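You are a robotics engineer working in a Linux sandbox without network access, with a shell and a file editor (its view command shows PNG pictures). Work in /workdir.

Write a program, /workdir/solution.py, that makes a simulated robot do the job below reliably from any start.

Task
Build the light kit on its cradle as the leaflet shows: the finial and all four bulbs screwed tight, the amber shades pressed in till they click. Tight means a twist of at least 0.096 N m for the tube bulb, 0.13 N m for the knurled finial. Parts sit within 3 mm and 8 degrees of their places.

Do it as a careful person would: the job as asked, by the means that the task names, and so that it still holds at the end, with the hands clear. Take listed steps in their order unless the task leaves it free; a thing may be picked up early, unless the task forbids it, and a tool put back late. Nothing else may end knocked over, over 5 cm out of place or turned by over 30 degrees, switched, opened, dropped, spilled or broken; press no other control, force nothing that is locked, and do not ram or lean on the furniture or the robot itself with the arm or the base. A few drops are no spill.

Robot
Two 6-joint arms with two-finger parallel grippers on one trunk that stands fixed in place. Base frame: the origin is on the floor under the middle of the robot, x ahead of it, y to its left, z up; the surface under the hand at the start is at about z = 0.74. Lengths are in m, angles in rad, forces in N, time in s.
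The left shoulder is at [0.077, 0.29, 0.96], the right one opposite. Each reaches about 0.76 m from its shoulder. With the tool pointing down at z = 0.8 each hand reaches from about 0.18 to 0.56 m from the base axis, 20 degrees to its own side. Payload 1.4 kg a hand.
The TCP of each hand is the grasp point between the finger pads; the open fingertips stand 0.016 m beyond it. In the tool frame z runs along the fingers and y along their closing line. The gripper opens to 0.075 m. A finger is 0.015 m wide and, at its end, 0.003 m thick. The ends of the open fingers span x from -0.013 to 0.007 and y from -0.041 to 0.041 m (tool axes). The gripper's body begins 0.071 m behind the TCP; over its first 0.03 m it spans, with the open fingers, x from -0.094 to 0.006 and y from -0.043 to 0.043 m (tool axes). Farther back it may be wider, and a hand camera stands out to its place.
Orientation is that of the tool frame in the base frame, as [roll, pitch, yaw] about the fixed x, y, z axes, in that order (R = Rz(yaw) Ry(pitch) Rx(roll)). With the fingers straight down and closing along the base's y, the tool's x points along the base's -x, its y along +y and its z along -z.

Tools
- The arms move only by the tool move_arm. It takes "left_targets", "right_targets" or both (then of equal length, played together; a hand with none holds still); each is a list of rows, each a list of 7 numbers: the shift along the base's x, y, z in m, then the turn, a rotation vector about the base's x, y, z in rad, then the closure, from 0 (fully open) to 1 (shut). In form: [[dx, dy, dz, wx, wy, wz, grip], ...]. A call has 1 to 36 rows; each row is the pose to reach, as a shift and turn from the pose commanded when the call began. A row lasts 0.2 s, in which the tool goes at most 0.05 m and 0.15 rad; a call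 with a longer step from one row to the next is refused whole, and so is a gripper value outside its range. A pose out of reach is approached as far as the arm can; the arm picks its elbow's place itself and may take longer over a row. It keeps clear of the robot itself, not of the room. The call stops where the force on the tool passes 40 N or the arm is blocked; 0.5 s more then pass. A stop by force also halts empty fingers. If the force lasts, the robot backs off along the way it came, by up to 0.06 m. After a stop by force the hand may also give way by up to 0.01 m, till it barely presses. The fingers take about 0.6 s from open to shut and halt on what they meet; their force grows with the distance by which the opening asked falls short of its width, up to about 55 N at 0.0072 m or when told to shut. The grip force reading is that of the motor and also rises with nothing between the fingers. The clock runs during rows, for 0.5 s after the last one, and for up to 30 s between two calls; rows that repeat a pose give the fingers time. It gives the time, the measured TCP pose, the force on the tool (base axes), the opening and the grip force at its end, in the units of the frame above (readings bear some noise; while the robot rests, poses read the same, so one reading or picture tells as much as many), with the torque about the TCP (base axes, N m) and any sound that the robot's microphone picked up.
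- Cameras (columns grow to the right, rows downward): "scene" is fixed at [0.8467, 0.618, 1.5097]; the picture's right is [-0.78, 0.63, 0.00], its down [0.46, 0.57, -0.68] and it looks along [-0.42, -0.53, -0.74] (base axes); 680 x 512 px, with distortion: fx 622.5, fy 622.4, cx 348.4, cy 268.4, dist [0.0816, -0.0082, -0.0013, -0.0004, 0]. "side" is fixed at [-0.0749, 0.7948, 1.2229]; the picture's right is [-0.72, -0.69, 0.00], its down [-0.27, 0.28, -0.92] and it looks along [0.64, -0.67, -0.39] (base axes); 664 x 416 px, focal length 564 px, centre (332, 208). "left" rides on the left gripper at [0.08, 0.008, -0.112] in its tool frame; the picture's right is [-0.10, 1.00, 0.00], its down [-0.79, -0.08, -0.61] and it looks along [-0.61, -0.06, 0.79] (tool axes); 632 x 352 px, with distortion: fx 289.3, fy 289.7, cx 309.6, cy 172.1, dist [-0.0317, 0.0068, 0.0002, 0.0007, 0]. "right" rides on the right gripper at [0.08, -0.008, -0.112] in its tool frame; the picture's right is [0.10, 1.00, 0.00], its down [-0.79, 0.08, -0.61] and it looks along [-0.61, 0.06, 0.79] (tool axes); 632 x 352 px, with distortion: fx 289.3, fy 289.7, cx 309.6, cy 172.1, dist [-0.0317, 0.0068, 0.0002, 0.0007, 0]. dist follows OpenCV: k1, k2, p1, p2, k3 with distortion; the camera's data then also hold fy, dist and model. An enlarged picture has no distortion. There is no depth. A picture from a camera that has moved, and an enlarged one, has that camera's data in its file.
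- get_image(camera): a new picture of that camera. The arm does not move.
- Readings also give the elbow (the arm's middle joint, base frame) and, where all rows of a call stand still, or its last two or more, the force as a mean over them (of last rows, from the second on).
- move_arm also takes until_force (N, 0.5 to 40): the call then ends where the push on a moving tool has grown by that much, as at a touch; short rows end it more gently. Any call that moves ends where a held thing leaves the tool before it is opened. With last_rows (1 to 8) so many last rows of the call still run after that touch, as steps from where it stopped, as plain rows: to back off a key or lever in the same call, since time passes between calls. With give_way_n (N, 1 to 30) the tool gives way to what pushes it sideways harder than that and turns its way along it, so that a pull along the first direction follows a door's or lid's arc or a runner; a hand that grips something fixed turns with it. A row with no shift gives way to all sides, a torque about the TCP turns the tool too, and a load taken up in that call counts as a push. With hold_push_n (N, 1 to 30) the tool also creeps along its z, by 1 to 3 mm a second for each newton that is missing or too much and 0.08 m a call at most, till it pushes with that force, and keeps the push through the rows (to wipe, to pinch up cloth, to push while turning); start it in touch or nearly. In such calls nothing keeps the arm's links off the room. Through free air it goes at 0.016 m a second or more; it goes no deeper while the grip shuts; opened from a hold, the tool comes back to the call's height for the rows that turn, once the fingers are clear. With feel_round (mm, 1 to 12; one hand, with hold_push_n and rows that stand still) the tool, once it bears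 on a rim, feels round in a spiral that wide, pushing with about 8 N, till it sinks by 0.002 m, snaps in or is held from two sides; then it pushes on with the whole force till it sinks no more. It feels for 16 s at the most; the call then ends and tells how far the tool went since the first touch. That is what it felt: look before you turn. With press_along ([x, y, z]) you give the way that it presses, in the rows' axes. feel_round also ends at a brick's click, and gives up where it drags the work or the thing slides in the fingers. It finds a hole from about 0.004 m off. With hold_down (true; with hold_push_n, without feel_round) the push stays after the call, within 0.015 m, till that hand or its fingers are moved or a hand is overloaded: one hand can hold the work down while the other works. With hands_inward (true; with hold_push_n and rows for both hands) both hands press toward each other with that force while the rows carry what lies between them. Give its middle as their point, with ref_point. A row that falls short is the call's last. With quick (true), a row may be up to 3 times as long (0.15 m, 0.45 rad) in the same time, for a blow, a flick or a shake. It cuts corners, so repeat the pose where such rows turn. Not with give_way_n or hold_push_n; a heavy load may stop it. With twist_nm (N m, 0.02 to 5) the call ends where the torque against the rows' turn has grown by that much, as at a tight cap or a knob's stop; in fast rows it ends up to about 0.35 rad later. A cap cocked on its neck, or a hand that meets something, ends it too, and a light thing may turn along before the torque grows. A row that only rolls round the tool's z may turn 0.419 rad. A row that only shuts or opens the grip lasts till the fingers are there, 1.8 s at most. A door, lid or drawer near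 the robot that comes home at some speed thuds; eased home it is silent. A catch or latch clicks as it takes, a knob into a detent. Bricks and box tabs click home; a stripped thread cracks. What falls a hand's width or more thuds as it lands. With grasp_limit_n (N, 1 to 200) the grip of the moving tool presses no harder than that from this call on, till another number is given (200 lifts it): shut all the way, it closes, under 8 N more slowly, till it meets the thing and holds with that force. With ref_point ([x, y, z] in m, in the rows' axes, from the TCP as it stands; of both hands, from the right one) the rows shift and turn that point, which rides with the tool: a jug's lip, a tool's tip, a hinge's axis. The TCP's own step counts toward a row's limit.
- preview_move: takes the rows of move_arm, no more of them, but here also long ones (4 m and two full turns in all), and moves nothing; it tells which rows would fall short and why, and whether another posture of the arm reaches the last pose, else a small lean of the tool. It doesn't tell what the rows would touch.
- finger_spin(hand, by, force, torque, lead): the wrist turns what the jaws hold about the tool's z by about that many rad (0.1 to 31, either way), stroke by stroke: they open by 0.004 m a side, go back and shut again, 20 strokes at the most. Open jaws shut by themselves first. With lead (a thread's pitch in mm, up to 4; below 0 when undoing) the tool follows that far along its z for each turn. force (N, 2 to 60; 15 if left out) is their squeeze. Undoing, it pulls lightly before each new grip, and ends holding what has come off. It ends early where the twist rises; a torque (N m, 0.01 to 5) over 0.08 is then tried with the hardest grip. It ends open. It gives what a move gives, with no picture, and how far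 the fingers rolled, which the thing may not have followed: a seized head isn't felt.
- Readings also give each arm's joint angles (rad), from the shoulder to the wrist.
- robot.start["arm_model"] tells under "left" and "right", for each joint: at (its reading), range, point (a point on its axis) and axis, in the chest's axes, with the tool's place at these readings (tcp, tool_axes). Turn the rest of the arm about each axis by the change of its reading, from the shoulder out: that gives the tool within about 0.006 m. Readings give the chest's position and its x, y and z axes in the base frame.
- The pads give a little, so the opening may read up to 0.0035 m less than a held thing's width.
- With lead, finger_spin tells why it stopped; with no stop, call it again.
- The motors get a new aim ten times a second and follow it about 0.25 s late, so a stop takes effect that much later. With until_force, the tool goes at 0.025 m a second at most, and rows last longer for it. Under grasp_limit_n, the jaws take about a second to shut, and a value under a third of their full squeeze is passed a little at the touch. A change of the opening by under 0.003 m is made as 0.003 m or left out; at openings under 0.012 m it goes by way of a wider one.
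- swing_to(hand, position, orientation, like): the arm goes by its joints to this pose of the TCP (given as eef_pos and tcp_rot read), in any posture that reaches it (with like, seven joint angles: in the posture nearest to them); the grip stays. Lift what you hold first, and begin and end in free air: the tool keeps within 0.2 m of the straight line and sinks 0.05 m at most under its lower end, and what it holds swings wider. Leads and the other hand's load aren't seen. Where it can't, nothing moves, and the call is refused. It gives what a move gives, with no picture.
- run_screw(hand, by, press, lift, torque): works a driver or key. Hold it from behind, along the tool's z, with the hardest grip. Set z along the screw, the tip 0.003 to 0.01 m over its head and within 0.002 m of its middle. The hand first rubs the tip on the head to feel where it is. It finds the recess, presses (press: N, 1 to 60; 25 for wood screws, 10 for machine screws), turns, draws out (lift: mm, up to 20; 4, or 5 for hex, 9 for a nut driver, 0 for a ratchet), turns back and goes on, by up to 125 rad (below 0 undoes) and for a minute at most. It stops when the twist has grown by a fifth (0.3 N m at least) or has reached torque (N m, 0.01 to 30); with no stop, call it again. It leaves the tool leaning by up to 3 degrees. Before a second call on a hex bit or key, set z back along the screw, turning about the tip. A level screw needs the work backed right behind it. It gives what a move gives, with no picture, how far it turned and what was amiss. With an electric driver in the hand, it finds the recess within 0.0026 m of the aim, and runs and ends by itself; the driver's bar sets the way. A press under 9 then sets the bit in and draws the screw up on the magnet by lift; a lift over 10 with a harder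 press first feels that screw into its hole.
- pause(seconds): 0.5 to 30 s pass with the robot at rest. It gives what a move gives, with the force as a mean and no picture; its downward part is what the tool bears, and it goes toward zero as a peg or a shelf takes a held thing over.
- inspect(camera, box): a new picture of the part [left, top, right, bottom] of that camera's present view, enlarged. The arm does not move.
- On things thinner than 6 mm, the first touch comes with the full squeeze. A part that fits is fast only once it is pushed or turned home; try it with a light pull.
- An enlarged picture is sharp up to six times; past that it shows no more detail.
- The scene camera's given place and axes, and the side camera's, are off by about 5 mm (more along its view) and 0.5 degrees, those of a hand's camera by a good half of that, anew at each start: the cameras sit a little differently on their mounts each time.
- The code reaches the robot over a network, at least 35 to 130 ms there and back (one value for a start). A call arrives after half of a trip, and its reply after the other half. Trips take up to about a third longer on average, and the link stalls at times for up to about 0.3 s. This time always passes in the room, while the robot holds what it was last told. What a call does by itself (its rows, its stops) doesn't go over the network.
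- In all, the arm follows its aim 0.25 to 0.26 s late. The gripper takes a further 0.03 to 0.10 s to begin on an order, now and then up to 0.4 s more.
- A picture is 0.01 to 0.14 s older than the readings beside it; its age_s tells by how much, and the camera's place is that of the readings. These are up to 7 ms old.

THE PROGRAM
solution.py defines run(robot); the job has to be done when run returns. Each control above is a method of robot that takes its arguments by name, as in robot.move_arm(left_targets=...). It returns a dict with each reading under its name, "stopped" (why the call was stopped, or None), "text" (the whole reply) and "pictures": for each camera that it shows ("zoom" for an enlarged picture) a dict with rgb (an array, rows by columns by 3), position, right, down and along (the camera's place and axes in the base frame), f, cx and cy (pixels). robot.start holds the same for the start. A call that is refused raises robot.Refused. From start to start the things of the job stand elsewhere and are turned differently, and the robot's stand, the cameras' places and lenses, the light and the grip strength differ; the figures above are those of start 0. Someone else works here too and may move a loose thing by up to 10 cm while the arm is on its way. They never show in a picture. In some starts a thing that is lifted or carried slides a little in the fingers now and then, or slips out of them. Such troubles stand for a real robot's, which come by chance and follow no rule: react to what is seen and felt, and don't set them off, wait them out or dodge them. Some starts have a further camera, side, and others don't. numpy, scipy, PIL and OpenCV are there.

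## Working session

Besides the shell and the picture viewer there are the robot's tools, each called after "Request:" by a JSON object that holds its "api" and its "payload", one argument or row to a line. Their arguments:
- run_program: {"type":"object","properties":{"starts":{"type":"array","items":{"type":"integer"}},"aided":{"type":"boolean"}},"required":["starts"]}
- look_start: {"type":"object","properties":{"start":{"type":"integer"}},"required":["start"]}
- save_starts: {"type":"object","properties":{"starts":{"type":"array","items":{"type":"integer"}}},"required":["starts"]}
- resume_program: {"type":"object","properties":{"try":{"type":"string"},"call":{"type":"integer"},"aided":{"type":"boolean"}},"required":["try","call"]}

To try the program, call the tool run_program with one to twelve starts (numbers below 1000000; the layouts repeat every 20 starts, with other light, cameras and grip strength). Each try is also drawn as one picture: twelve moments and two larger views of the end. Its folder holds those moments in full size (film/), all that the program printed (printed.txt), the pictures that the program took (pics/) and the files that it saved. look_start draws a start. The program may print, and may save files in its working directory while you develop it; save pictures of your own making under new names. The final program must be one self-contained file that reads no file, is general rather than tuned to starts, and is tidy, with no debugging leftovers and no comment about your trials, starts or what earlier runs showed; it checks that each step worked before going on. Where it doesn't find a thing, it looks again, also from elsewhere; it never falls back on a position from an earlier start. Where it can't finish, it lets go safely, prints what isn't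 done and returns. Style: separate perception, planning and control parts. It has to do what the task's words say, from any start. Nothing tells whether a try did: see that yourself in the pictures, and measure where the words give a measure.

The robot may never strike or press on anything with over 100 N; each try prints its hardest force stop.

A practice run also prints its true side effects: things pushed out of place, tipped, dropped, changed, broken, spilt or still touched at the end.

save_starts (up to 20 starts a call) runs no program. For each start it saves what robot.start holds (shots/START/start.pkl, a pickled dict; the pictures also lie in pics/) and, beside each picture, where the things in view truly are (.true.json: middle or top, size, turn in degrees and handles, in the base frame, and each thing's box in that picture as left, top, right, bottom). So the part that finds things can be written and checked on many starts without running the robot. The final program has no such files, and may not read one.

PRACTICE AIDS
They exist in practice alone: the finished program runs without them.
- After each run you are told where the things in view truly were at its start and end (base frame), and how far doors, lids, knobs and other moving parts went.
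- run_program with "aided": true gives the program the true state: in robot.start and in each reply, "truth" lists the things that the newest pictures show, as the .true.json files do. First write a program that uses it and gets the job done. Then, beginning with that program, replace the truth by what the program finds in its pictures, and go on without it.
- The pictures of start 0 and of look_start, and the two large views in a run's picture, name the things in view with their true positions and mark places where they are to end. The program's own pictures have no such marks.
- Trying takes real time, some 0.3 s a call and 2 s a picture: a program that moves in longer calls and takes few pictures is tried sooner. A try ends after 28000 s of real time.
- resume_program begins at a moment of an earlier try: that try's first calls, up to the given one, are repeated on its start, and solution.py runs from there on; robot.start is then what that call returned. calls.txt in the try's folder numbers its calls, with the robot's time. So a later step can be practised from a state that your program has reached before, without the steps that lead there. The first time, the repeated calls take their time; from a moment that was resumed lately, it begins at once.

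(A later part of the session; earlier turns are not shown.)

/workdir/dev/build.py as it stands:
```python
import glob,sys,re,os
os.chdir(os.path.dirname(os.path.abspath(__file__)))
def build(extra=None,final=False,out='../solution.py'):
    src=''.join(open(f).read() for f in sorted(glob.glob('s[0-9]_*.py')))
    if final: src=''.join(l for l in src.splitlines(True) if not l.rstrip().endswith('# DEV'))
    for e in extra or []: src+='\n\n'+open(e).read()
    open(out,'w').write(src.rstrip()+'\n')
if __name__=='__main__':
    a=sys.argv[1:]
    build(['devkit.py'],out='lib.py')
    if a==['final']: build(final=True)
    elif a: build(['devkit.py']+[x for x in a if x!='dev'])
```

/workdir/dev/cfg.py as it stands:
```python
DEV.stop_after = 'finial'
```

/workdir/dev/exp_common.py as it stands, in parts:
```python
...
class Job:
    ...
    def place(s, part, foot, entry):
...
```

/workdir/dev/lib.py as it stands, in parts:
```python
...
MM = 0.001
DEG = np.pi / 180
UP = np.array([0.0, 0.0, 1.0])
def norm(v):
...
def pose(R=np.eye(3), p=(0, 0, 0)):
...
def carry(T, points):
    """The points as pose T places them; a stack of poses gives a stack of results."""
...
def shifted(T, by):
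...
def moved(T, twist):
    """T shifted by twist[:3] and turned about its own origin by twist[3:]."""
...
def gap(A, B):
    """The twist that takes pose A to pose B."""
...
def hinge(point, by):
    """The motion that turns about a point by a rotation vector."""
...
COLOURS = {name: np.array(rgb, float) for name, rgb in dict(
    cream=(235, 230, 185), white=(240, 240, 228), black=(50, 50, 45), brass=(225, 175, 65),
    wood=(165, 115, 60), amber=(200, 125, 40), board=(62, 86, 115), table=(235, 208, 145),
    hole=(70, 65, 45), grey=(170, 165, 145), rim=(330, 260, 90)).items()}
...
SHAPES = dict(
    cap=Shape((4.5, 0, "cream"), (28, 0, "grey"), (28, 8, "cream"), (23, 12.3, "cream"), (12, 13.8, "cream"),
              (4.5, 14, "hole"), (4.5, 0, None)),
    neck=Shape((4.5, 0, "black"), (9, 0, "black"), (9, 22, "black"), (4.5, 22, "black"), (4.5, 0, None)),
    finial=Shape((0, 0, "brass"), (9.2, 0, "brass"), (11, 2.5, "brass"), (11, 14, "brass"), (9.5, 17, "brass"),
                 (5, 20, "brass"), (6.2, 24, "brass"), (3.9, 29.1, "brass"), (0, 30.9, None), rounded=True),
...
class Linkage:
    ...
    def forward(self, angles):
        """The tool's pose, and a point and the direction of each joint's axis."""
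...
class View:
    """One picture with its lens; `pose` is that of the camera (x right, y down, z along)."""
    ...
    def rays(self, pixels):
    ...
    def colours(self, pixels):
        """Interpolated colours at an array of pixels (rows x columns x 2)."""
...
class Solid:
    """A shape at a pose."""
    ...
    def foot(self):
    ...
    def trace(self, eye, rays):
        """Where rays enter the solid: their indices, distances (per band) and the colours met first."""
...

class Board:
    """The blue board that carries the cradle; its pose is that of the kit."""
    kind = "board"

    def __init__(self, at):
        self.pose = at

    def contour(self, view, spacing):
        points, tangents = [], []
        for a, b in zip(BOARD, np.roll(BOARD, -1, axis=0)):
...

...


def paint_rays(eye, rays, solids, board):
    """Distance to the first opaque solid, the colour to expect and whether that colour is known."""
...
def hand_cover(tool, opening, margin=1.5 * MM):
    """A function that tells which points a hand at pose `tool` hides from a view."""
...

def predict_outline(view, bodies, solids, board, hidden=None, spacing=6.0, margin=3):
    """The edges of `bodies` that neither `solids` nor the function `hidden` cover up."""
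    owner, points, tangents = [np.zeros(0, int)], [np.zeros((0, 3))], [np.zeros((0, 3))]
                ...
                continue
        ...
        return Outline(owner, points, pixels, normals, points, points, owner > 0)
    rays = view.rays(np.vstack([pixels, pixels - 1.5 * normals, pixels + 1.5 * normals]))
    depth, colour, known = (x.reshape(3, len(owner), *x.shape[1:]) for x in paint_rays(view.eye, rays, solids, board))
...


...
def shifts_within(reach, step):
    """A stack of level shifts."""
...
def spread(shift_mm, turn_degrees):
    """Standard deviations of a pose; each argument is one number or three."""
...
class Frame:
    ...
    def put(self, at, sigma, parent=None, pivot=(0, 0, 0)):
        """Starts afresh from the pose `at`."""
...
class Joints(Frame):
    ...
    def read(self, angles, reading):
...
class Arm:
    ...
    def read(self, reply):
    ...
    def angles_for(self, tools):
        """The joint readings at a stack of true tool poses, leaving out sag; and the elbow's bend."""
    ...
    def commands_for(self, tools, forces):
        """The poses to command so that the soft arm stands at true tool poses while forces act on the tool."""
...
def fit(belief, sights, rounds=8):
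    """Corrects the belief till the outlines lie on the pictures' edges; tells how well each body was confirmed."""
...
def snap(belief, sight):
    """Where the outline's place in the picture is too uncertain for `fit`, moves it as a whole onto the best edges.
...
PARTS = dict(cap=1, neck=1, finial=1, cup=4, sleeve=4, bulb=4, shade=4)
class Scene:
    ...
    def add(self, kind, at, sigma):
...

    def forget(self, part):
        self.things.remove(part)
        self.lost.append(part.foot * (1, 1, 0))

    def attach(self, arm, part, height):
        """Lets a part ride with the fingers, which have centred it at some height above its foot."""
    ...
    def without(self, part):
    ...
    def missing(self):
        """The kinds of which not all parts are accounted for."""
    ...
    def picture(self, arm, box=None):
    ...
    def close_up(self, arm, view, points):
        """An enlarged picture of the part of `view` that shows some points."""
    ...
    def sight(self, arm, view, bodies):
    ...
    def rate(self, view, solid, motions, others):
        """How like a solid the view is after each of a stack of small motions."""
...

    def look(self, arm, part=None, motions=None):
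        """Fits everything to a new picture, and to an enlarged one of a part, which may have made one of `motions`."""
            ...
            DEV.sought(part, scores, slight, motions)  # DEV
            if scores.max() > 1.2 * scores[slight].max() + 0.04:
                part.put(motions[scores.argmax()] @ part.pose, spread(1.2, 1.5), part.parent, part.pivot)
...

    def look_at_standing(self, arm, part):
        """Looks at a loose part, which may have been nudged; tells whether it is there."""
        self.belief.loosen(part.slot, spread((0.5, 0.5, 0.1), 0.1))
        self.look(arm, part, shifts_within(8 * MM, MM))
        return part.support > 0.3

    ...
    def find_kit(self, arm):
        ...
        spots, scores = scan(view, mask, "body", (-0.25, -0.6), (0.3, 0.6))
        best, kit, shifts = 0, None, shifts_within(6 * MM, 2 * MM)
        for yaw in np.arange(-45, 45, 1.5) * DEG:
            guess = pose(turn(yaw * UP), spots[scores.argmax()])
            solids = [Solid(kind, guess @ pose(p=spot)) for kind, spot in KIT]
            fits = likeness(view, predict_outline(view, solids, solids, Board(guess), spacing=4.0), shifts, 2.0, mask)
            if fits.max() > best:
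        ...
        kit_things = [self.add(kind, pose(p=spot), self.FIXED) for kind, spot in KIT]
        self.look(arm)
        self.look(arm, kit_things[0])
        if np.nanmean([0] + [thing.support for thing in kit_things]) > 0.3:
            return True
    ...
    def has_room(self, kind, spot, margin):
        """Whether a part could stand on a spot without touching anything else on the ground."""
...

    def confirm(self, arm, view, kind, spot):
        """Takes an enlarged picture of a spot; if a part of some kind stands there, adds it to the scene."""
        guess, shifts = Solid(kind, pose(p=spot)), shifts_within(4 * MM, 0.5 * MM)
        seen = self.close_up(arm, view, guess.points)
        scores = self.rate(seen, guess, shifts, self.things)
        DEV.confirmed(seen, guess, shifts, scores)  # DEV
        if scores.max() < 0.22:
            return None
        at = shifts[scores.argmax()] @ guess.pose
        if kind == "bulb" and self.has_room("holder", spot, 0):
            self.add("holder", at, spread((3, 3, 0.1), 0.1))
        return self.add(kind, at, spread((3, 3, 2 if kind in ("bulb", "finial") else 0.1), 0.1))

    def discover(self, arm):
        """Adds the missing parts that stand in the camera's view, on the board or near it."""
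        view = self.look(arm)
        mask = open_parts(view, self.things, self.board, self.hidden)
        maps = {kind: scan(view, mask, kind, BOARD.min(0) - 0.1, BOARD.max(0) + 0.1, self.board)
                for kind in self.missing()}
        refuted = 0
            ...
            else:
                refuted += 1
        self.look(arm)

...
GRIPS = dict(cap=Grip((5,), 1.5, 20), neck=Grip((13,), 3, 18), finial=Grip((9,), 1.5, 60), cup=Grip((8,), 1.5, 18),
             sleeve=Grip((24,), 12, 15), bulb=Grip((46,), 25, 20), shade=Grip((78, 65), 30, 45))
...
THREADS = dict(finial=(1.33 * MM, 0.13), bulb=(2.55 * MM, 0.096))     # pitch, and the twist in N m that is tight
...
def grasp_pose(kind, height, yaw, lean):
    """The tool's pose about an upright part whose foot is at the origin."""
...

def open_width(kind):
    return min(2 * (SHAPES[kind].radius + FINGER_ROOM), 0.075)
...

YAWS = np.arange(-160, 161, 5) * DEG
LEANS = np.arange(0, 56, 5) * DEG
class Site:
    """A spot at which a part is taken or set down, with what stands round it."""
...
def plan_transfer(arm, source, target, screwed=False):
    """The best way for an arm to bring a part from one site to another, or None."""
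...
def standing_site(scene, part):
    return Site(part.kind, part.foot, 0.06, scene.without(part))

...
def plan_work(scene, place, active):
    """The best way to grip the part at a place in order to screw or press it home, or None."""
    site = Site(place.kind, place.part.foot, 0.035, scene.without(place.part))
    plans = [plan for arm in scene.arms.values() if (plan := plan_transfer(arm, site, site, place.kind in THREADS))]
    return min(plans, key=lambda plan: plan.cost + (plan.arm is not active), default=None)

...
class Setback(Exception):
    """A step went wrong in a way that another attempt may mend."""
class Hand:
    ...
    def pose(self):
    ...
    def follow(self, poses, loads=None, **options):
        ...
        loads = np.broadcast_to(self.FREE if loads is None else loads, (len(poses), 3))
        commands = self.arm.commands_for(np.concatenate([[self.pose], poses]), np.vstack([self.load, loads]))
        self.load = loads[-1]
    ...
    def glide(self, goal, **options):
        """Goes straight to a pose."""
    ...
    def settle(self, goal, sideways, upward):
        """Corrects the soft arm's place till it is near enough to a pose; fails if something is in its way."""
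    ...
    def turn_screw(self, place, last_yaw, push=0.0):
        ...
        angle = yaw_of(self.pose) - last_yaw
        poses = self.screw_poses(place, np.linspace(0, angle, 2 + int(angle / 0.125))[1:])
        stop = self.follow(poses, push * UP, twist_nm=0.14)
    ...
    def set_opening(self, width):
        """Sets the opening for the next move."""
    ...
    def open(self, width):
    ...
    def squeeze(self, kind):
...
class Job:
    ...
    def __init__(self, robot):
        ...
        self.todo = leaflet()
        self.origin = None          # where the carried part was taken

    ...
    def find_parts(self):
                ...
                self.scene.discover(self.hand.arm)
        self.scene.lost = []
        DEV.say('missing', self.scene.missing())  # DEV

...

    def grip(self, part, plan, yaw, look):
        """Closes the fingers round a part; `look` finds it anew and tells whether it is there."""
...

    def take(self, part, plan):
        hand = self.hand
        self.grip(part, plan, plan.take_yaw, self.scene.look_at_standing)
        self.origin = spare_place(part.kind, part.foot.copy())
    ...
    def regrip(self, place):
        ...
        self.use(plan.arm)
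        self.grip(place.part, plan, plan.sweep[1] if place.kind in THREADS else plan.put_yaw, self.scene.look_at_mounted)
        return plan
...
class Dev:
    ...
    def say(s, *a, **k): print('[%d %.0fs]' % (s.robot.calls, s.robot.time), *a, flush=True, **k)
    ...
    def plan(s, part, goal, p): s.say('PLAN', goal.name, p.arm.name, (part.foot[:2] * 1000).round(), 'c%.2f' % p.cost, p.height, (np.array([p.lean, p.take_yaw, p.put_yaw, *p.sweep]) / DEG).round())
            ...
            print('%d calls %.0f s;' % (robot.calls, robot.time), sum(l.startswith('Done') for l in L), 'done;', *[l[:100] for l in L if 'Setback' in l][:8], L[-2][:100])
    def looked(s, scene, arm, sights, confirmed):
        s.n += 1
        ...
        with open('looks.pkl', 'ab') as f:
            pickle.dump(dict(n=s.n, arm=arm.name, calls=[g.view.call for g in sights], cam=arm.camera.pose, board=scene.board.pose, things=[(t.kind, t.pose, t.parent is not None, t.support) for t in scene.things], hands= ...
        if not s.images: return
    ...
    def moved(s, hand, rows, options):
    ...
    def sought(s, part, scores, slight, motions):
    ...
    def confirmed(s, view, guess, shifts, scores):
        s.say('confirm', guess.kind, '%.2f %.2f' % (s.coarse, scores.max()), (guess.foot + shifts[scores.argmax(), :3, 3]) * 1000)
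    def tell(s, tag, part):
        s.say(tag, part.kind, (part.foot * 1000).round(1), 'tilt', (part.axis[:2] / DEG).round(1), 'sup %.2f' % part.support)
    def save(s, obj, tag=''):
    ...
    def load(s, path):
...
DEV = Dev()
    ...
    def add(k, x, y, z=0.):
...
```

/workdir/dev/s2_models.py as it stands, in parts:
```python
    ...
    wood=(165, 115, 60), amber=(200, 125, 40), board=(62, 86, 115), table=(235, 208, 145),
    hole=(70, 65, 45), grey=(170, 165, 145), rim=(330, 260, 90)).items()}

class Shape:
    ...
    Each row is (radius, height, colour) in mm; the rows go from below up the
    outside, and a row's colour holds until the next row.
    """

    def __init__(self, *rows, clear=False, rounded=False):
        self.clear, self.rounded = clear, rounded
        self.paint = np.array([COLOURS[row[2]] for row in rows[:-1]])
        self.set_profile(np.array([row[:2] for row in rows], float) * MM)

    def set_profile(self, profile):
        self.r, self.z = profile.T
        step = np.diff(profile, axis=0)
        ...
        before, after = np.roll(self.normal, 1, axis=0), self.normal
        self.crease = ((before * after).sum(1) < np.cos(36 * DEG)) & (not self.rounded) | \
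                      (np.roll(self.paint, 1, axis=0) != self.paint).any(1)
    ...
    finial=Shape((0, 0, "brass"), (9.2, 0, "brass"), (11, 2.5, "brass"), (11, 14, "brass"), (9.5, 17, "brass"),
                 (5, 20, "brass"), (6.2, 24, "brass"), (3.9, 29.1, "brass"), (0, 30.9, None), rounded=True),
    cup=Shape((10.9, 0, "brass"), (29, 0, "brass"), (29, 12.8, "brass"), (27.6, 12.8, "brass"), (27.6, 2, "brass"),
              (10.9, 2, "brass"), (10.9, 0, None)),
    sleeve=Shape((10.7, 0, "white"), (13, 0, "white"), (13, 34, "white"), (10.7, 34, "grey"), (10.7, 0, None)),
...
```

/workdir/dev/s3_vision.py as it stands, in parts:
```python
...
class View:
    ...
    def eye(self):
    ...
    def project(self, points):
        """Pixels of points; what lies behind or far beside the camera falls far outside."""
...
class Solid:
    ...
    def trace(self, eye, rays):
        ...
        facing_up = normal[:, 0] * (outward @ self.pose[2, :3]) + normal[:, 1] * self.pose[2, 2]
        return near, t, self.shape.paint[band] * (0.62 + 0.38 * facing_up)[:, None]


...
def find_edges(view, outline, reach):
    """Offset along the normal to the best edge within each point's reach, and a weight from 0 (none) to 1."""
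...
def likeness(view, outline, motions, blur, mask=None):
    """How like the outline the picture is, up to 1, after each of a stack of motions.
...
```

View /workdir/tmp/a.png

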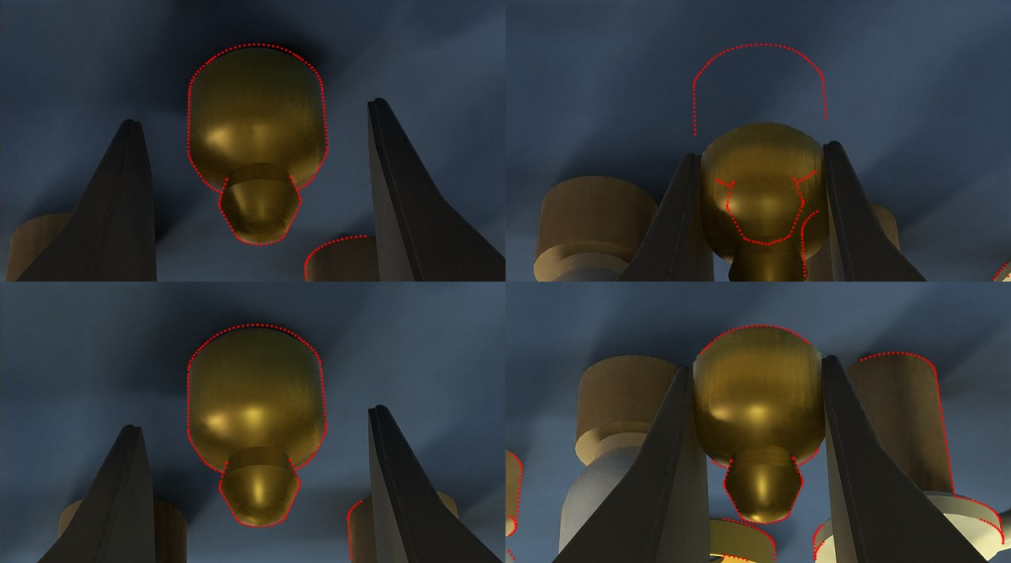

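```bash
cd /workdir && ls runs/020_start15/pics | head -4 && cat runs/020_start15/pics/$(ls runs/020_start15/pics | grep json | head -1) | tr -d '\n ' | cut -c1-400; cat > dev/rp.py <<'EOF'
"""offline replay of looks"""
from lib import *
import glob
def looks(run):
    out=[]
    with open(f'/workdir/runs/{run}/looks.pkl','rb') as f:
        while True:
            try: out.append(pickle.load(f))
            except EOFError: return out
def view_of(run,call,cam=None,first=0):
    p=glob.glob(f'/workdir/runs/{run}/pics/{call-first:03d}_*.png')[0]
    d=json.load(open(p[:-4]+'.json')); d['rgb']=cv2.imread(p)[:,:,::-1]; v=View(d)
    if cam is not None: v.pose=cam
    return v
def world(L):
    solids=[Solid(k,T) for k,T,_,_ in L['things']]; covers=[hand_cover(*h) for h in L['hands']]
    return solids,Board(L['board']),lambda v,p:np.any([c(v,p) for c in covers],0)
EOF
cat > dev/t.py <<'EOF'
from rp import *
import collections
res=collections.defaultdict(list)
for run in ['020_start12','020_start14','020_start15','020_start16']:
    for L in looks(run):
        solids,board,hid=world(L)
        for call in L['calls']:
            v=None
            for s,t in zip(solids,L['things']):
                if s.kind in('finial','cup','stud') and t[3]>.3 and (not t[2] or t[3]>.5):
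                    v=v or view_of(run,call,L['cam'])
                    o=predict_outline(v,[s],solids,board,hid); tags=predict_outline.tags
                    if len(o)<10: continue
                    px=max(1.5,.8*MM*v.f[0]/norm(s.middle-v.eye))
                    for sg in (-1,1):
                        pix=o.pixels+sg*px*o.normals; rays=v.rays(pix); idx,tt,paint=s.trace(v.eye,rays)
                        col=v.colours(pix[None])[0]
                        band=tt.argmin(1)
                        for b,c in zip(band,col[idx]): res[s.kind,norm(s.foot[:2])<.06,b].append(c)
                        d,e,kn=paint_rays(v.eye,rays,solids,board)
                        for c in col[np.isinf(d)&(e==COLOURS['board']).all(1)]: res[s.kind,norm(s.foot[:2])<.06,99].append(c)
for k in sorted(res):
    a=np.array(res[k]); print(k,len(a),np.percentile(a,20,0).round(),np.median(a,0).round(),np.percentile(a,80,0).round(), SHAPES[k[0]].normal[k[2],1].round(2) if k[2]<99 else '')
EOF
cd dev && python3 t.py
```

```text
000_left.json
000_left.png
000_right.json
000_right.png
{"position":[0.2127,0.1696,1.0995],"right":[0.096,0.9954,0.003],"down":[0.7843,-0.0775,0.6155],"along":[0.6129,-0.0568,-0.7881],"f":289.3,"cx":309.6,"cy":172.1,"fy":289.7,"dist":[-0.0317,0.0068,0.0002,0.0007,0],"model":"radial","age_s":0.028}Traceback (most recent call last):
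  File "/workdir/dev/t.py", line 11, in <module>
    v=v or view_of(run,call,L['cam'])
           ~~~~~~~^^^^^^^^^^^^^^^^^^^
  File "/workdir/dev/rp.py", line 11, in view_of
    p=glob.glob(f'/workdir/runs/{run}/pics/{call-first:03d}_*.png')[0]
      ~~~~~~~~~~~~~~~~~~~~~~~~~~~~~~~~~~~~~~~~~~~~~~~~~~~~~~~~~~~~~^^^
IndexError: list index out of range
```

```bash
cd /workdir && ls runs/020_start15/pics | grep png | tr '\n' ' ' | cut -c1-900; ls runs/020_start15/pics | wc -l; grep -n -c -e get_image -e inspect runs/020_start15/calls.txt; du -sh runs; df -h . | tail -1
```

```text
000_left.png 000_right.png 000_scene.png 000_side.png 003_left.png 005_left.png 006_left.png 007_zoom.png 009_left.png 010_zoom.png 013_left.png 014_zoom.png 016_left.png 017_zoom.png 019_left.png 020_zoom.png 023_left.png 024_zoom.png 026_left.png 027_zoom.png 030_left.png 031_zoom.png 033_zoom.png 034_zoom.png 035_zoom.png 036_zoom.png 037_zoom.png 038_zoom.png 039_zoom.png 040_zoom.png 041_zoom.png 042_zoom.png 043_zoom.png 044_zoom.png 045_zoom.png 046_zoom.png 047_zoom.png 048_zoom.png 049_zoom.png 050_zoom.png 052_zoom.png 053_zoom.png 054_left.png 056_left.png 057_zoom.png 059_zoom.png 060_zoom.png 061_zoom.png 062_zoom.png 063_left.png 065_left.png 066_zoom.png 068_zoom.png 069_zoom.png 070_zoom.png 071_zoom.png 072_left.png 074_left.png 075_zoom.png 077_left.png 079_left.png 080_zoom.png 083_left.png 084_zoom.png 089_left.png 090_zoom.png 092_left.png 093_zoom.png 099_left.png 1
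240
116
787M	runs
/dev/vda        252G  2.3G   79G   3% /
```

```bash
cd /workdir/dev && python3 - <<'EOF'
s=open('rp.py').read()
s=s.replace("""    p=glob.glob(f'/workdir/runs/{run}/pics/{call-first:03d}_*.png')[0]
""","""    p=pics(run)[call]
""").replace("def view_of","""@functools.cache
def pics(run):
    calls=[int(l.split()[0]) for l in open(f'/workdir/runs/{run}/calls.txt') if l[0].isdigit() and l.split()[3] in('get_image','inspect')]
    files=sorted((f for f in glob.glob(f'/workdir/runs/{run}/pics/*.png') if not f.split('/')[-1].startswith('000')),key=lambda f:int(f.split('/')[-1].split('_')[0]))
    return dict(zip(calls[::-1],files[::-1]))
def view_of""")
open('rp.py','w').write(s)
EOF
head -8 ../runs/020_start15/calls.txt; python3 t.py
```

```text
1 3.0 s move_arm
2 4.9 s move_arm
3 5.0 s get_image
4 8.1 s get_image
5 8.4 s get_image
6 8.5 s inspect
7 9.9 s move_arm
8 10.0 s get_image
('cup', np.False_, np.int64(1)) 4611 [69. 62. 30.] [94. 80. 41.] [134. 117.  63.] -0.0
('cup', np.False_, np.int64(2)) 1083 [183. 162.  87.] [207. 190. 129.] [230. 219. 165.] 1.0
('cup', np.False_, np.int64(3)) 5378 [130.  92.  16.] [154. 116.  45.] [180. 142.  71.] -0.0
('cup', np.False_, np.int64(4)) 5442 [187. 148.  53.] [227. 197.  89.] [248. 241. 184.] 1.0
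('cup', np.False_, np.int64(5)) 394 [77. 68. 36.] [95. 82. 47.] [137. 124.  70.] -0.0
('cup', np.False_, 99) 8484 [69. 74. 71.] [94. 97. 91.] [121. 120. 108.] 
('finial', np.False_, np.int64(1)) 50 [29. 29. 17.] [31. 32. 22.] [61. 55. 25.] -0.58
('finial', np.False_, np.int64(2)) 1357 [37. 37. 25.] [50. 47. 32.] [68. 61. 40.] -0.0
('finial', np.False_, np.int64(3)) 385 [67. 57. 27.] [91. 75. 33.] [113.  91.  42.] 0.45
('finial', np.False_, np.int64(4)) 739 [87. 68. 26.] [113.  91.  40.] [142. 113.  54.] 0.83
('finial', np.False_, np.int64(5)) 65 [48. 36.  9.] [71. 51. 13.] [101.  73.  20.] -0.29
('finial', np.False_, np.int64(6)) 644 [70. 54. 18.] [110.  84.  29.] [143. 113.  43.] 0.41
('finial', np.False_, np.int64(7)) 418 [94. 73. 25.] [135. 107.  40.] [184. 153.  75.] 0.91
('finial', np.False_, 99) 2963 [30. 36. 41.] [48. 55. 63.] [64. 72. 79.] 
('finial', np.True_, np.int64(1)) 28 [160. 129.  44.] [164. 131.  45.] [171. 136.  48.] -0.58
('finial', np.True_, np.int64(2)) 593 [148. 120.  53.] [190. 151.  70.] [214. 170.  89.] -0.0
('finial', np.True_, np.int64(3)) 254 [120.  88.  33.] [149. 118.  40.] [195. 145.  51.] 0.45
('finial', np.True_, np.int64(4)) 396 [114.  83.  25.] [149. 113.  43.] [199. 150.  55.] 0.83
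('finial', np.True_, np.int64(5)) 34 [51. 39.  8.] [56. 43. 10.] [116.  81.  20.] -0.29
('finial', np.True_, np.int64(6)) 361 [104.  77.  22.] [136.  97.  31.] [195. 143.  45.] 0.41
('finial', np.True_, np.int64(7)) 219 [117.  87.  26.] [164. 121.  42.] [205. 157.  61.] 0.91
('finial', np.True_, 99) 638 [60. 71. 78.] [68. 79. 89.] [ 77.  91. 104.] 
('stud', np.True_, np.int64(1)) 2180 [144. 115.  41.] [174. 140.  55.] [202. 161.  67.] -0.0
('stud', np.True_, np.int64(2)) 473 [145. 116.  42.] [188. 154.  66.] [215. 180.  87.] 0.79
('stud', np.True_, np.int64(3)) 195 [117.  88.  28.] [178. 147.  67.] [206. 169.  79.] 1.0
('stud', np.True_, 99) 430 [75. 88. 95.] [ 90.  99. 103.] [108. 112. 112.] 
```

```bash
cd /workdir/dev && cat > ed.py <<'EOF'
F=dict(a='s1_base.py',m='s2_models.py',v='s3_vision.py',b='s4_belief.py',p='s5_plan.py',c='s6_control.py',j='s7_job.py',k='devkit.py')
def sub(key, old, new):
    path='/workdir/dev/'+F[key]; s=open(path).read(); assert s.count(old)==1, (path, s.count(old), old); open(path,'w').write(s.replace(old,new))
def cut(key, start, end, new):
    """replace from start up to (not including) end"""
    path='/workdir/dev/'+F[key]; s=open(path).read(); assert s.count(start)==1, (path, s.count(start), start)
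    i=s.index(start); j=s.index(end,i+1) if end else len(s); open(path,'w').write(s[:i]+new+s[j:])
EOF
python3 - <<'EOF'
from ed import *
sub('m',"hole=(70, 65, 45), grey=(170, 165, 145), rim=(330, 260, 90))","hole=(70, 65, 45), grey=(170, 165, 145), rim=(330, 260, 90), board_in_brass=(64, 70, 50))")
sub('m',"""    outside, and a row's colour holds until the next row.
""","""    outside, and a row's colour holds until the next row. A clear shape lets light
    through, a shiny one mirrors the ground, and a rounded one has no sharp creases.
""")
sub('m',"""clear=False, rounded=False):
        self.clear, self.rounded = clear, rounded
        self.paint = np.array([COLOURS[row[2]] for row in rows[:-1]])
        self.set_profile(np.array([row[:2] for row in rows], float) * MM)

    def set_profile(self, profile):
""","""clear=False, shiny=False, rounded=False):
        self.clear, self.shiny = clear, shiny
        self.paint = np.array([COLOURS[row[2]] for row in rows[:-1]])
        profile = np.array([row[:2] for row in rows], float) * MM
""")
sub('m',"(not self.rounded)","(not rounded)")
sub('m',"(0, 30.9, None), rounded=True)","(0, 30.9, None),\n                 shiny=True, rounded=True)")
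sub('m',"(10.9, 0, None)),","(10.9, 0, None), shiny=True),")
sub('v',"""        return near, t, self.shape.paint[band] * (0.62 + 0.38 * facing_up)[:, None]
""","""        paint = self.shape.paint[band] * (0.62 + 0.38 * facing_up)[:, None]
        if self.shape.shiny and norm(self.foot[:2]) > SHAPES["body"].radius:
            paint += (COLOURS["board_in_brass"] - paint) * ((normal[:, 0] > 0) * np.clip(1 - facing_up, 0, 1))[:, None]
        return near, t, paint
""")
EOF
python3 build.py; cat > t.py <<'EOF'
from rp import *
import collections
def sup(v,s,solids,board,hid):
    o=predict_outline(v,[s],solids,board,hid)
    if len(o)<10: return np.nan,np.nan
    pull=v.pull(o.points,o.normals); reach=2*(1+.2*MM*norm(pull)); off,w=find_edges(v,o,reach)
    o4=predict_outline(v,[s],solids,board,hid,spacing=4.)
    return (np.minimum(2*w,1)*(abs(off)<reach/2)).mean(), likeness(v,o4,np.eye(4)[None],max(1.5,.8*MM*v.f[0]/norm(s.middle-v.eye)))[0]
for run in ['020_start12','020_start14','020_start15','020_start16']:
    for L in looks(run):
        solids,board,hid=world(L)
        for s,t in zip(solids,L['things']):
            if s.kind=='finial' and len(L['calls'])==2:
                v=view_of(run,L['calls'][1],L['cam'])
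                if norm(v.project(s.middle)-v.size/2)>60: continue
                out=[]
                for sh in (False,True):
                    s.shape.shiny=sh; out+=[sup(view_of(run,c,L['cam']),s,solids,board,hid) for c in L['calls']]
                print(run[-2:],L['n'],t[2],'%.2f'%t[3],*np.array(out))
EOF
python3 t.py
```

```text
12 27 False 0.70 [0.9  0.37] [0.67 0.39] [0.79 0.28] [0.66 0.17]
12 28 False 0.41 [0.52 0.1 ] [0.38 0.1 ] [0.48 0.12] [0.54 0.07]
12 29 True 0.27 [0.41 0.1 ] [0.25 0.16] [0.5  0.12] [0.37 0.2 ]
12 30 True 0.35 [0.59 0.09] [0.29 0.1 ] [0.59 0.09] [0.29 0.1 ]
12 31 True 0.35 [0.52 0.09] [0.31 0.1 ] [0.52 0.09] [0.31 0.1 ]
12 32 False 0.83 [0.75 0.4 ] [0.85 0.45] [0.75 0.4 ] [0.85 0.45]
12 33 False 0.84 [0.76 0.43] [0.85 0.56] [0.76 0.43] [0.85 0.56]
12 34 False 0.77 [0.5  0.36] [0.83 0.54] [0.5  0.36] [0.83 0.54]
12 35 False 0.87 [0.83 0.46] [0.88 0.54] [0.83 0.46] [0.88 0.54]
12 36 False 0.96 [0.97 0.47] [0.95 0.57] [0.97 0.47] [0.95 0.57]
12 37 False 0.89 [0.74 0.43] [0.93 0.58] [0.74 0.43] [0.93 0.58]
12 38 False 0.94 [0.93 0.46] [0.94 0.58] [0.93 0.46] [0.94 0.58]
12 39 False 0.00 [ 0.   -0.11] [ 0.   -0.14] [ 0.   -0.11] [ 0.   -0.14]
15 29 False 0.67 [0.87 0.26] [0.63 0.32] [0.71 0.23] [0.62 0.18]
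15 30 False 0.32 [ 0.32 -0.03] [ 0.32 -0.01] [0.48 0.05] [0.44 0.06]
15 31 True 0.02 [ 0.06 -0.03] [ 0.   -0.05] [ 0.03 -0.02] [ 0.   -0.04]
15 32 True 0.00 [ 0.01 -0.02] [ 0.   -0.02] [ 0.01 -0.06] [ 0. -0.]
15 33 True 0.00 [ 0.   -0.04] [ 0.   -0.05] [ 0.   -0.01] [ 0.   -0.05]
15 34 False 0.59 [0.7  0.19] [0.57 0.24] [0.73 0.21] [0.57 0.15]
15 35 False 0.68 [0.87 0.28] [0.63 0.35] [0.75 0.24] [0.62 0.18]
15 36 False 0.45 [0.49 0.06] [0.44 0.11] [0.61 0.13] [0.58 0.15]
15 37 True 0.34 [ 0.33 -0.02] [0.34 0.08] [0.26 0.03] [0.34 0.08]
15 38 True 0.30 [0.31 0.18] [0.3  0.17] [0.31 0.18] [0.3  0.17]
15 39 True 0.12 [0.35 0.06] [0.06 0.  ] [0.35 0.06] [0.06 0.  ]
15 40 False 0.06 [0.11 0.05] [ 0.05 -0.03] [0.11 0.05] [ 0.05 -0.03]
15 41 False 0.08 [0.24 0.07] [ 0.05 -0.02] [0.24 0.07] [ 0.05 -0.02]
16 24 False 0.65 [0.81 0.34] [0.61 0.37] [0.71 0.25] [0.58 0.17]
16 25 False 0.50 [0.56 0.07] [0.48 0.14] [0.75 0.15] [0.58 0.2 ]
16 26 True 0.52 [0.36 0.03] [0.56 0.08] [0.46 0.07] [0.6  0.11]
16 27 True 0.96 [0.91 0.4 ] [0.97 0.43] [0.91 0.4 ] [0.97 0.43]
16 28 True 0.66 [0.5  0.14] [0.7  0.21] [0.5  0.14] [0.7  0.21]
16 29 False 0.71 [0.66 0.34] [0.57 0.52] [0.66 0.34] [0.57 0.52]
16 30 False 0.17 [0.65 0.3 ] [ 0.05 -0.05] [0.65 0.3 ] [ 0.05 -0.05]
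```

```bash
cd /workdir/dev && python3 - <<'EOF'
from ed import *
sub('v',"hidden=None, spacing=6.0, margin=3):\n    \"\"\"The edges of `bodies` that neither `solids` nor the function `hidden` cover up.\"\"\"","hidden=None, spacing=6.0, margin=3, aside=1.5):\n    \"\"\"The edges of `bodies` that neither `solids` nor the function `hidden` cover up.\n\n    Their points are `spacing` pixels apart; colours are foreseen `aside` pixels to either side.\n    \"\"\"")
sub('v',"pixels - 1.5 * normals, pixels + 1.5 * normals","pixels - aside * normals, pixels + aside * normals")
EOF
python3 build.py; cat > t.py <<'EOF'
from rp import *
for run in ['020_start12','020_start14','020_start15','020_start16']:
    for L in looks(run):
        solids,board,hid=world(L)
        if len(L['calls'])<2 or L['fingers']: continue
        v=view_of(run,L['calls'][1],L['cam'])
        s,t=min(zip(solids,L['things']),key=lambda st:norm(v.project(st[0].middle)-v.size/2)+999*(st[0].kind not in PARTS))
        if norm(v.project(s.middle)-v.size/2)>60 or s.kind not in sys.argv[1:] or t[3]<.25: continue
        tool=L['hands'][0][0]
        M=np.array([hinge(tool[:3, 3], tool[:3, 1] * tilt * DEG) @ pose(p=-s.axis * slide * MM) for tilt in range(-18, 19, 2) for slide in range(-6, 33)]) if t[2] else shifts_within(8*MM,MM)
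        d=norm(carry(M,s.points)-s.points).max(1); out=[]
        for sh,mm in ((0,.8),(0,2),(1,.8),(1,1.4),(1,2),(1,3)):
            if s.kind=='finial': s.shape.shiny=sh
            a=max(1.5,mm*MM*v.f[0]/norm(s.middle-v.eye))
            o=predict_outline(v,[s],solids,board,hid,spacing=4.,aside=a); sc=likeness(v,o,M,a)
            out.append('%.2f/%.2f'%(sc[d<1.5*MM].max(),sc[d>4*MM].max()))
        print(run[-2:],L['n'],s.kind,t[2],'%.2f'%t[3],*out)
EOF
python3 t.py finial; python3 t.py cap neck | awk 'NR%3==0'
```

```text
12 27 finial False 0.70 0.39/0.09 0.44/0.27 0.26/0.07 0.34/0.15 0.39/0.23 0.42/0.36
12 28 finial False 0.41 0.12/0.03 0.14/0.12 0.09/0.08 0.08/0.16 0.11/0.22 0.19/0.28
12 29 finial True 0.27 0.16/0.23 0.17/0.35 0.21/0.24 0.22/0.26 0.18/0.28 0.20/0.28
12 30 finial True 0.35 0.13/0.11 0.21/0.26 0.13/0.11 0.15/0.16 0.21/0.26 0.33/0.41
12 31 finial True 0.35 0.12/0.12 0.18/0.20 0.12/0.12 0.12/0.12 0.18/0.20 0.34/0.39
12 32 finial False 0.83 0.48/0.15 0.49/0.25 0.48/0.15 0.50/0.22 0.49/0.25 0.49/0.38
12 33 finial False 0.84 0.58/0.09 0.56/0.27 0.58/0.09 0.56/0.18 0.56/0.27 0.56/0.41
12 34 finial False 0.77 0.56/0.15 0.56/0.28 0.56/0.15 0.56/0.21 0.56/0.28 0.57/0.38
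12 35 finial False 0.87 0.56/0.11 0.56/0.25 0.56/0.11 0.56/0.18 0.56/0.25 0.56/0.35
12 36 finial False 0.96 0.59/0.10 0.54/0.33 0.59/0.10 0.56/0.25 0.54/0.33 0.53/0.44
12 37 finial False 0.89 0.59/0.10 0.56/0.33 0.59/0.10 0.58/0.17 0.56/0.33 0.57/0.45
12 38 finial False 0.94 0.62/0.14 0.56/0.35 0.62/0.14 0.58/0.30 0.56/0.35 0.54/0.46
15 29 finial False 0.67 0.31/0.07 0.38/0.23 0.23/0.09 0.34/0.14 0.39/0.22 0.42/0.32
15 30 finial False 0.32 0.02/0.02 0.03/0.05 0.06/0.03 0.05/0.06 0.07/0.07 0.08/0.13
15 34 finial False 0.59 0.23/0.07 0.26/0.22 0.19/0.08 0.25/0.14 0.27/0.21 0.27/0.25
15 35 finial False 0.68 0.35/0.09 0.42/0.24 0.24/0.09 0.35/0.19 0.41/0.25 0.46/0.35
15 36 finial False 0.45 0.12/0.09 0.11/0.12 0.16/0.06 0.20/0.10 0.19/0.14 0.19/0.22
15 37 finial True 0.34 0.08/0.09 0.01/0.08 0.09/0.10 0.09/0.07 0.11/0.09 0.10/0.11
15 38 finial True 0.30 0.24/0.30 0.32/0.36 0.24/0.30 0.30/0.33 0.32/0.36 0.25/0.32
16 24 finial False 0.65 0.36/0.10 0.44/0.27 0.24/0.10 0.33/0.20 0.40/0.28 0.45/0.39
16 25 finial False 0.50 0.15/0.07 0.10/0.14 0.19/0.06 0.19/0.11 0.17/0.13 0.18/0.22
16 26 finial True 0.52 0.10/0.05 0.03/0.08 0.13/0.15 0.13/0.13 0.05/0.13 0.08/0.18
16 27 finial True 0.96 0.49/0.48 0.50/0.50 0.49/0.48 0.50/0.50 0.50/0.50 0.43/0.45
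16 28 finial True 0.66 0.23/0.20 0.25/0.27 0.23/0.20 0.26/0.24 0.25/0.27 0.28/0.36
16 29 finial False 0.71 0.57/0.11 0.56/0.33 0.57/0.11 0.57/0.20 0.56/0.33 0.57/0.44
12 14 cap True 0.93 0.48/0.27 0.44/0.46 0.48/0.27 0.46/0.39 0.44/0.46 0.44/0.50
12 17 cap False 0.72 0.31/0.19 0.44/0.28 0.31/0.19 0.38/0.23 0.44/0.28 0.48/0.38
12 23 neck True 0.93 0.56/0.50 0.59/0.59 0.56/0.50 0.59/0.57 0.59/0.59 0.53/0.56
12 26 neck False 0.97 0.59/0.33 0.61/0.44 0.59/0.33 0.60/0.38 0.61/0.44 0.63/0.56
14 19 cap True 0.82 0.32/0.15 0.32/0.24 0.32/0.15 0.32/0.22 0.32/0.24 0.27/0.27
14 22 cap False 0.64 0.27/0.18 0.30/0.28 0.27/0.18 0.29/0.25 0.30/0.28 0.32/0.33
15 16 cap True 0.83 0.40/0.20 0.37/0.36 0.40/0.20 0.39/0.32 0.37/0.36 0.34/0.44
15 19 cap False 0.68 0.26/0.13 0.38/0.25 0.26/0.13 0.34/0.18 0.38/0.25 0.41/0.33
15 25 neck True 1.00 0.58/0.58 0.53/0.57 0.58/0.58 0.56/0.55 0.53/0.57 0.61/0.61
15 28 neck False 0.97 0.54/0.32 0.55/0.42 0.54/0.32 0.55/0.37 0.55/0.42 0.57/0.51
16 14 cap True 0.86 0.45/0.31 0.43/0.43 0.45/0.31 0.44/0.40 0.43/0.43 0.42/0.52
16 17 cap False 0.61 0.29/0.16 0.40/0.30 0.29/0.16 0.34/0.25 0.40/0.30 0.45/0.37
16 20 neck True 1.00 0.62/0.61 0.63/0.64 0.62/0.61 0.63/0.62 0.63/0.64 0.61/0.66
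16 23 neck False 0.98 0.67/0.37 0.68/0.54 0.67/0.37 0.67/0.43 0.68/0.54 0.68/0.58
```

```bash
cd /workdir/dev && python3 - <<'EOF'
from ed import *
sub('v',"hidden=None, spacing=6.0, margin=3, aside=1.5):\n    \"\"\"The edges of `bodies` that neither `solids` nor the function `hidden` cover up.\n\n    Their points are `spacing` pixels apart; colours are foreseen `aside` pixels to either side.\n    \"\"\"","hidden=None, spacing=6.0, margin=3):\n    \"\"\"The edges of `bodies` that neither `solids` nor the function `hidden` cover up.\"\"\"")
sub('v',"pixels - aside * normals, pixels + aside * normals","pixels - 1.5 * normals, pixels + 1.5 * normals")
sub('m',", board_in_brass=(64, 70, 50))",")")
sub('m',"through, a shiny one mirrors the ground, and a rounded","through, and a rounded")
sub('m',"clear=False, shiny=False, rounded=False):\n        self.clear, self.shiny = clear, shiny","clear=False, rounded=False):\n        self.clear = clear")
sub('m',"(0, 30.9, None),\n                 shiny=True, rounded=True)","(0, 30.9, None), rounded=True)")
sub('m',"(10.9, 0, None), shiny=True),","(10.9, 0, None)),")
cut('v',"        paint = self.shape.paint[band] * (0.62","\n\nclass Board","        return near, t, self.shape.paint[band] * (0.62 + 0.38 * facing_up)[:, None]\n")

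cut('b','''    def look(self, arm, part=None''','''    def look_at_standing''','''    def track(self, view, part, motions):
        """Moves a part by the one of some motions that makes it clearly more like the view, if there is one."""
        travel = norm(carry(motions, part.points) - part.points).mean(1)
        scores = self.rate(view, part, motions, self.without(part)) - 2 * travel
        DEV.sought(part, scores, travel < 1.5 * MM, motions)  # DEV
        if scores.max() > 1.15 * scores[travel < 1.5 * MM].max(initial=0) + 0.08:
            part.put(motions[scores.argmax()] @ part.pose, spread(1.2, 1.5), part.parent, part.pivot)

    def align(self, arm, views, part=None):
        """Fits everything to some views that were taken from one place."""
        sights = [self.sight(arm, view, [self.board] + self.things) for view in views]
        confirmed = fit(self.belief, sights)
        for thing in self.things:
            marks = confirmed.get(thing, [])
            thing.support = np.mean(marks) if len(marks) >= 15 else np.nan
        DEV.looked(self, arm, sights, confirmed, part)  # DEV
        for view in views:
            view.pose = arm.camera.pose

    def look(self, arm, part=None, motions=None):
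        """Fits everything to a new picture, and to an enlarged one of a part, which may have made one of `motions`."""
        views = [self.picture(arm)]
        snap(self.belief, self.sight(arm, views[0], [self.board] + self.things))
        views[0].pose = arm.camera.pose
        if motions is not None:
            self.track(views[0], part, motions)
        if part is not None:
            views.append(self.close_up(arm, views[0], part.points))
        self.align(arm, views, part)
        return views[0]

    def audit(self, arm, view):
        """Forgets the loose things that the last look didn't confirm and an enlarged picture doesn't show either."""
        for thing in [t for t in self.things if t.support < 0.15 and not (t.mounted or t.parent)]:
            seen = self.close_up(arm, view, thing.points)
            outline = predict_outline(seen, [thing], self.things, self.board, self.hidden)
            bare = predict_outline(seen, [thing], [thing], self.board, margin=-1000)
            score = self.rate(seen, thing, shifts_within(3 * MM, 0.5 * MM), self.without(thing)).max()
            DEV.say('audit', thing.kind, thing.foot * 1000, 'sup %.2f score %.2f' % (thing.support, score), len(outline), len(bare))  # DEV
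            if score < 0.12 and len(outline) > 0.4 * len(bare):
                self.forget(thing)

''')
sub('b','''        self.look(arm, part, shifts_within(8 * MM, MM))
        return part.support > 0.3''','''        self.audit(arm, self.look(arm, part, shifts_within(8 * MM, MM)))
        return part in self.things and part.support > 0.2''')
sub('b','''    def forget(self, part):
        self.things.remove(part)
        self.lost.append(part.foot * (1, 1, 0))
''','''    def forget(self, part):
        if part in self.things:
            self.things.remove(part)
            self.lost.append(part.foot * (1, 1, 0))
''')
sub('b','''        best, kit, shifts = 0, None, shifts_within(6 * MM, 2 * MM)
        for yaw in np.arange(-45, 45, 1.5) * DEG:''','''        best, kit, shifts = 0, None, shifts_within(30 * MM, 3 * MM)
        for yaw in np.arange(-45, 45, 3) * DEG:''')
sub('b',"spacing=4.0), shifts, 2.0, mask)","spacing=6.0), shifts, 2.5, mask)")
sub('b','''        self.look(arm)
        self.look(arm, kit_things[0])
''','''        for thing in kit_things:
            thing.mounted = True
        self.look(arm)
        self.look(arm, kit_things[0])
''')
cut('b','''    def confirm(self''','''    def discover''','''    def confirm(self, arm, view, kind, spot):
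        """Takes an enlarged picture of a spot; if a part of some kind stands there, adds it to the scene."""
        guess, shifts = Solid(kind, pose(p=spot)), shifts_within(4 * MM, 0.5 * MM)
        seen = self.close_up(arm, view, guess.points)
        scores = self.rate(seen, guess, shifts, self.things)
        DEV.confirmed(seen, guess, shifts, scores)  # DEV
        if scores.max() < 0.15:
            return False
        at, known = shifts[scores.argmax()] @ guess.pose, list(self.things)
        if kind == "bulb" and self.has_room("holder", spot, 0):
            self.add("holder", at, spread((4, 4, 0.1), 0.1))
        part = self.add(kind, shifted(at, UP * 3 * MM * (len(self.things) > len(known))), spread((4, 4, 0.5), 0.1))
        self.align(arm, [seen], part)
        DEV.tell('   fitted', part)  # DEV
        if not part.support > 0.45:
            self.things = known
        return part in self.things

''')
sub('b','''        view = self.look(arm)
        mask = open_parts''','''        view = self.look(arm)
        self.audit(arm, view)
        mask = open_parts''')
sub('b','''                refuted += 1
        self.look(arm)''','''                refuted += 1''')

sub('p','''YAWS = np.arange''','''def within_limits(arm, tools):
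    """A stack of poses, each turned about its TCP as far as is needed to keep the joints off their ends."""
    low, high = arm.linkage.range.T
    tools = np.array(tools)
    for _ in range(5):
        angles = arm.angles_for(tools)[0]
        excess = angles - np.clip(angles, low + 0.05, high - 0.05)
        for k in np.flatnonzero(excess.any(1)):
            axes = arm.linkage.forward(angles[k])[2] @ arm.foot.pose[:3, :3].T
            tools[k] = moved(tools[k], np.r_[0, 0, 0, -0.6 * excess[k] @ axes])
    return tools


YAWS = np.arange''')
sub('p','''def open_width(kind):''','''def approach_rise(kind, height):
    """How far over its grip a hand waits while it looks at a part."""
    return SHAPES[kind].height - height + 30 * MM


def open_width(kind):''')
sub('p',"    return Site(part.kind, part.foot, 0.06, scene.without(part))","    return Site(part.kind, part.foot, approach_rise(part.kind, GRIPS[part.kind].heights[0] * MM), scene.without(part))")
sub('p','''    site = Site(place.kind, place.part.foot, 0.035, scene.without(place.part))
    plans = [plan for arm in scene.arms.values() if (plan := plan_transfer(arm, site, site, place.kind in THREADS))]
''','''    sites = standing_site(scene, place.part), Site(place.kind, place.part.foot, 0.01, scene.without(place.part))
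    plans = [plan for arm in scene.arms.values() if (plan := plan_transfer(arm, *sites, place.kind in THREADS))]
''')
sub('c','''        commands = self.arm.commands_for(np.concatenate([[self.pose], poses]), np.vstack([self.load, loads]))''','''        poses = within_limits(self.arm, poses)
        commands = self.arm.commands_for(np.concatenate([[self.pose], poses]), np.vstack([self.load, loads]))''')
cut('j','''    def grip(self''','''    def take''','''    def grip(self, part, plan, look):
        """Closes the fingers round a part; `look` finds it anew and tells whether it is there."""
        hand = self.hand

        def grasp(rise):
            return shifted(grasp_pose(part.kind, plan.height, plan.take_yaw, plan.lean), part.foot + UP * rise)

        def check():
            if not look(hand.arm, part):
                self.scene.forget(part)
                raise Setback(f"the {part.kind} isn't where it was")
            DEV.tell('seen', part)  # DEV

        above = approach_rise(part.kind, plan.height)
        hand.set_opening(open_width(part.kind))
        hand.travel(grasp(above))
        check()
        if set(self.scene.missing()) - self.unfound:
            raise Setback("a part has been moved")
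        hand.settle(grasp(above), 3 * MM, 6 * MM)
        hand.glide(grasp(7 * MM), until_force=8)
        check()
        DEV.say('line', gap(hand.pose, grasp(7 * MM)) * 1000)  # DEV
        if norm(gap(hand.pose, grasp(7 * MM))[:3]) > 12 * MM:
            raise Setback(f"the {hand.name} hand is off its line")
        hand.settle(grasp(0), 1.5 * MM, 1.5 * MM)
        hand.squeeze(part.kind)

''')
sub('j',"self.grip(part, plan, plan.take_yaw, self.scene.look_at_standing)","self.grip(part, plan, self.scene.look_at_standing)")
sub('j',"self.grip(place.part, plan, plan.sweep[1] if place.kind in THREADS else plan.put_yaw, self.scene.look_at_mounted)","self.grip(place.part, plan, self.scene.look_at_mounted)")
sub('j',"        self.origin = None  ","        self.unfound = set()        # the kinds that the last search left missing\n        self.origin = None  ")
sub('j',"        self.scene.lost = []\n","        self.scene.lost, self.unfound = [], set(self.scene.missing())\n")
sub('c',"2 + int(angle / 0.125)","2 + int(abs(angle) / 0.125)")
sub('k',"def looked(s, scene, arm, sights, confirmed):","def looked(s, scene, arm, sights, confirmed, part=None):")
sub('k',"fingers=len(sights[0].bodies) == 1)","part=scene.things.index(part) if part in scene.things else None)")
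sub('k',"if scores.max() > 1.2 * scores[slight].max() + 0.04:","if scores.max() > 1.1 * scores[slight].max(initial=0) + 0.03:")
sub('k',"s.say('confirm', guess.kind, '%.2f %.2f' % (s.coarse, scores.max()), (guess.foot + shifts[scores.argmax(), :3, 3]) * 1000)","s.say('confirm', guess.kind, '%.2f %.2f' % (s.coarse, scores.max()), ((guess.foot + shifts[scores.argmax(), :3, 3]) * 1000).round())")
sub('k',"s.say(tag, part.kind,","s.say(tag, '#%d' % s.n, part.kind,")
EOF
cd .. && echo "DEV.stop_after = 'near left cup'" > dev/cfg.py && python3 dev/build.py dev cfg.py && python3 -c "import solution"
```

```text
(no output)
```

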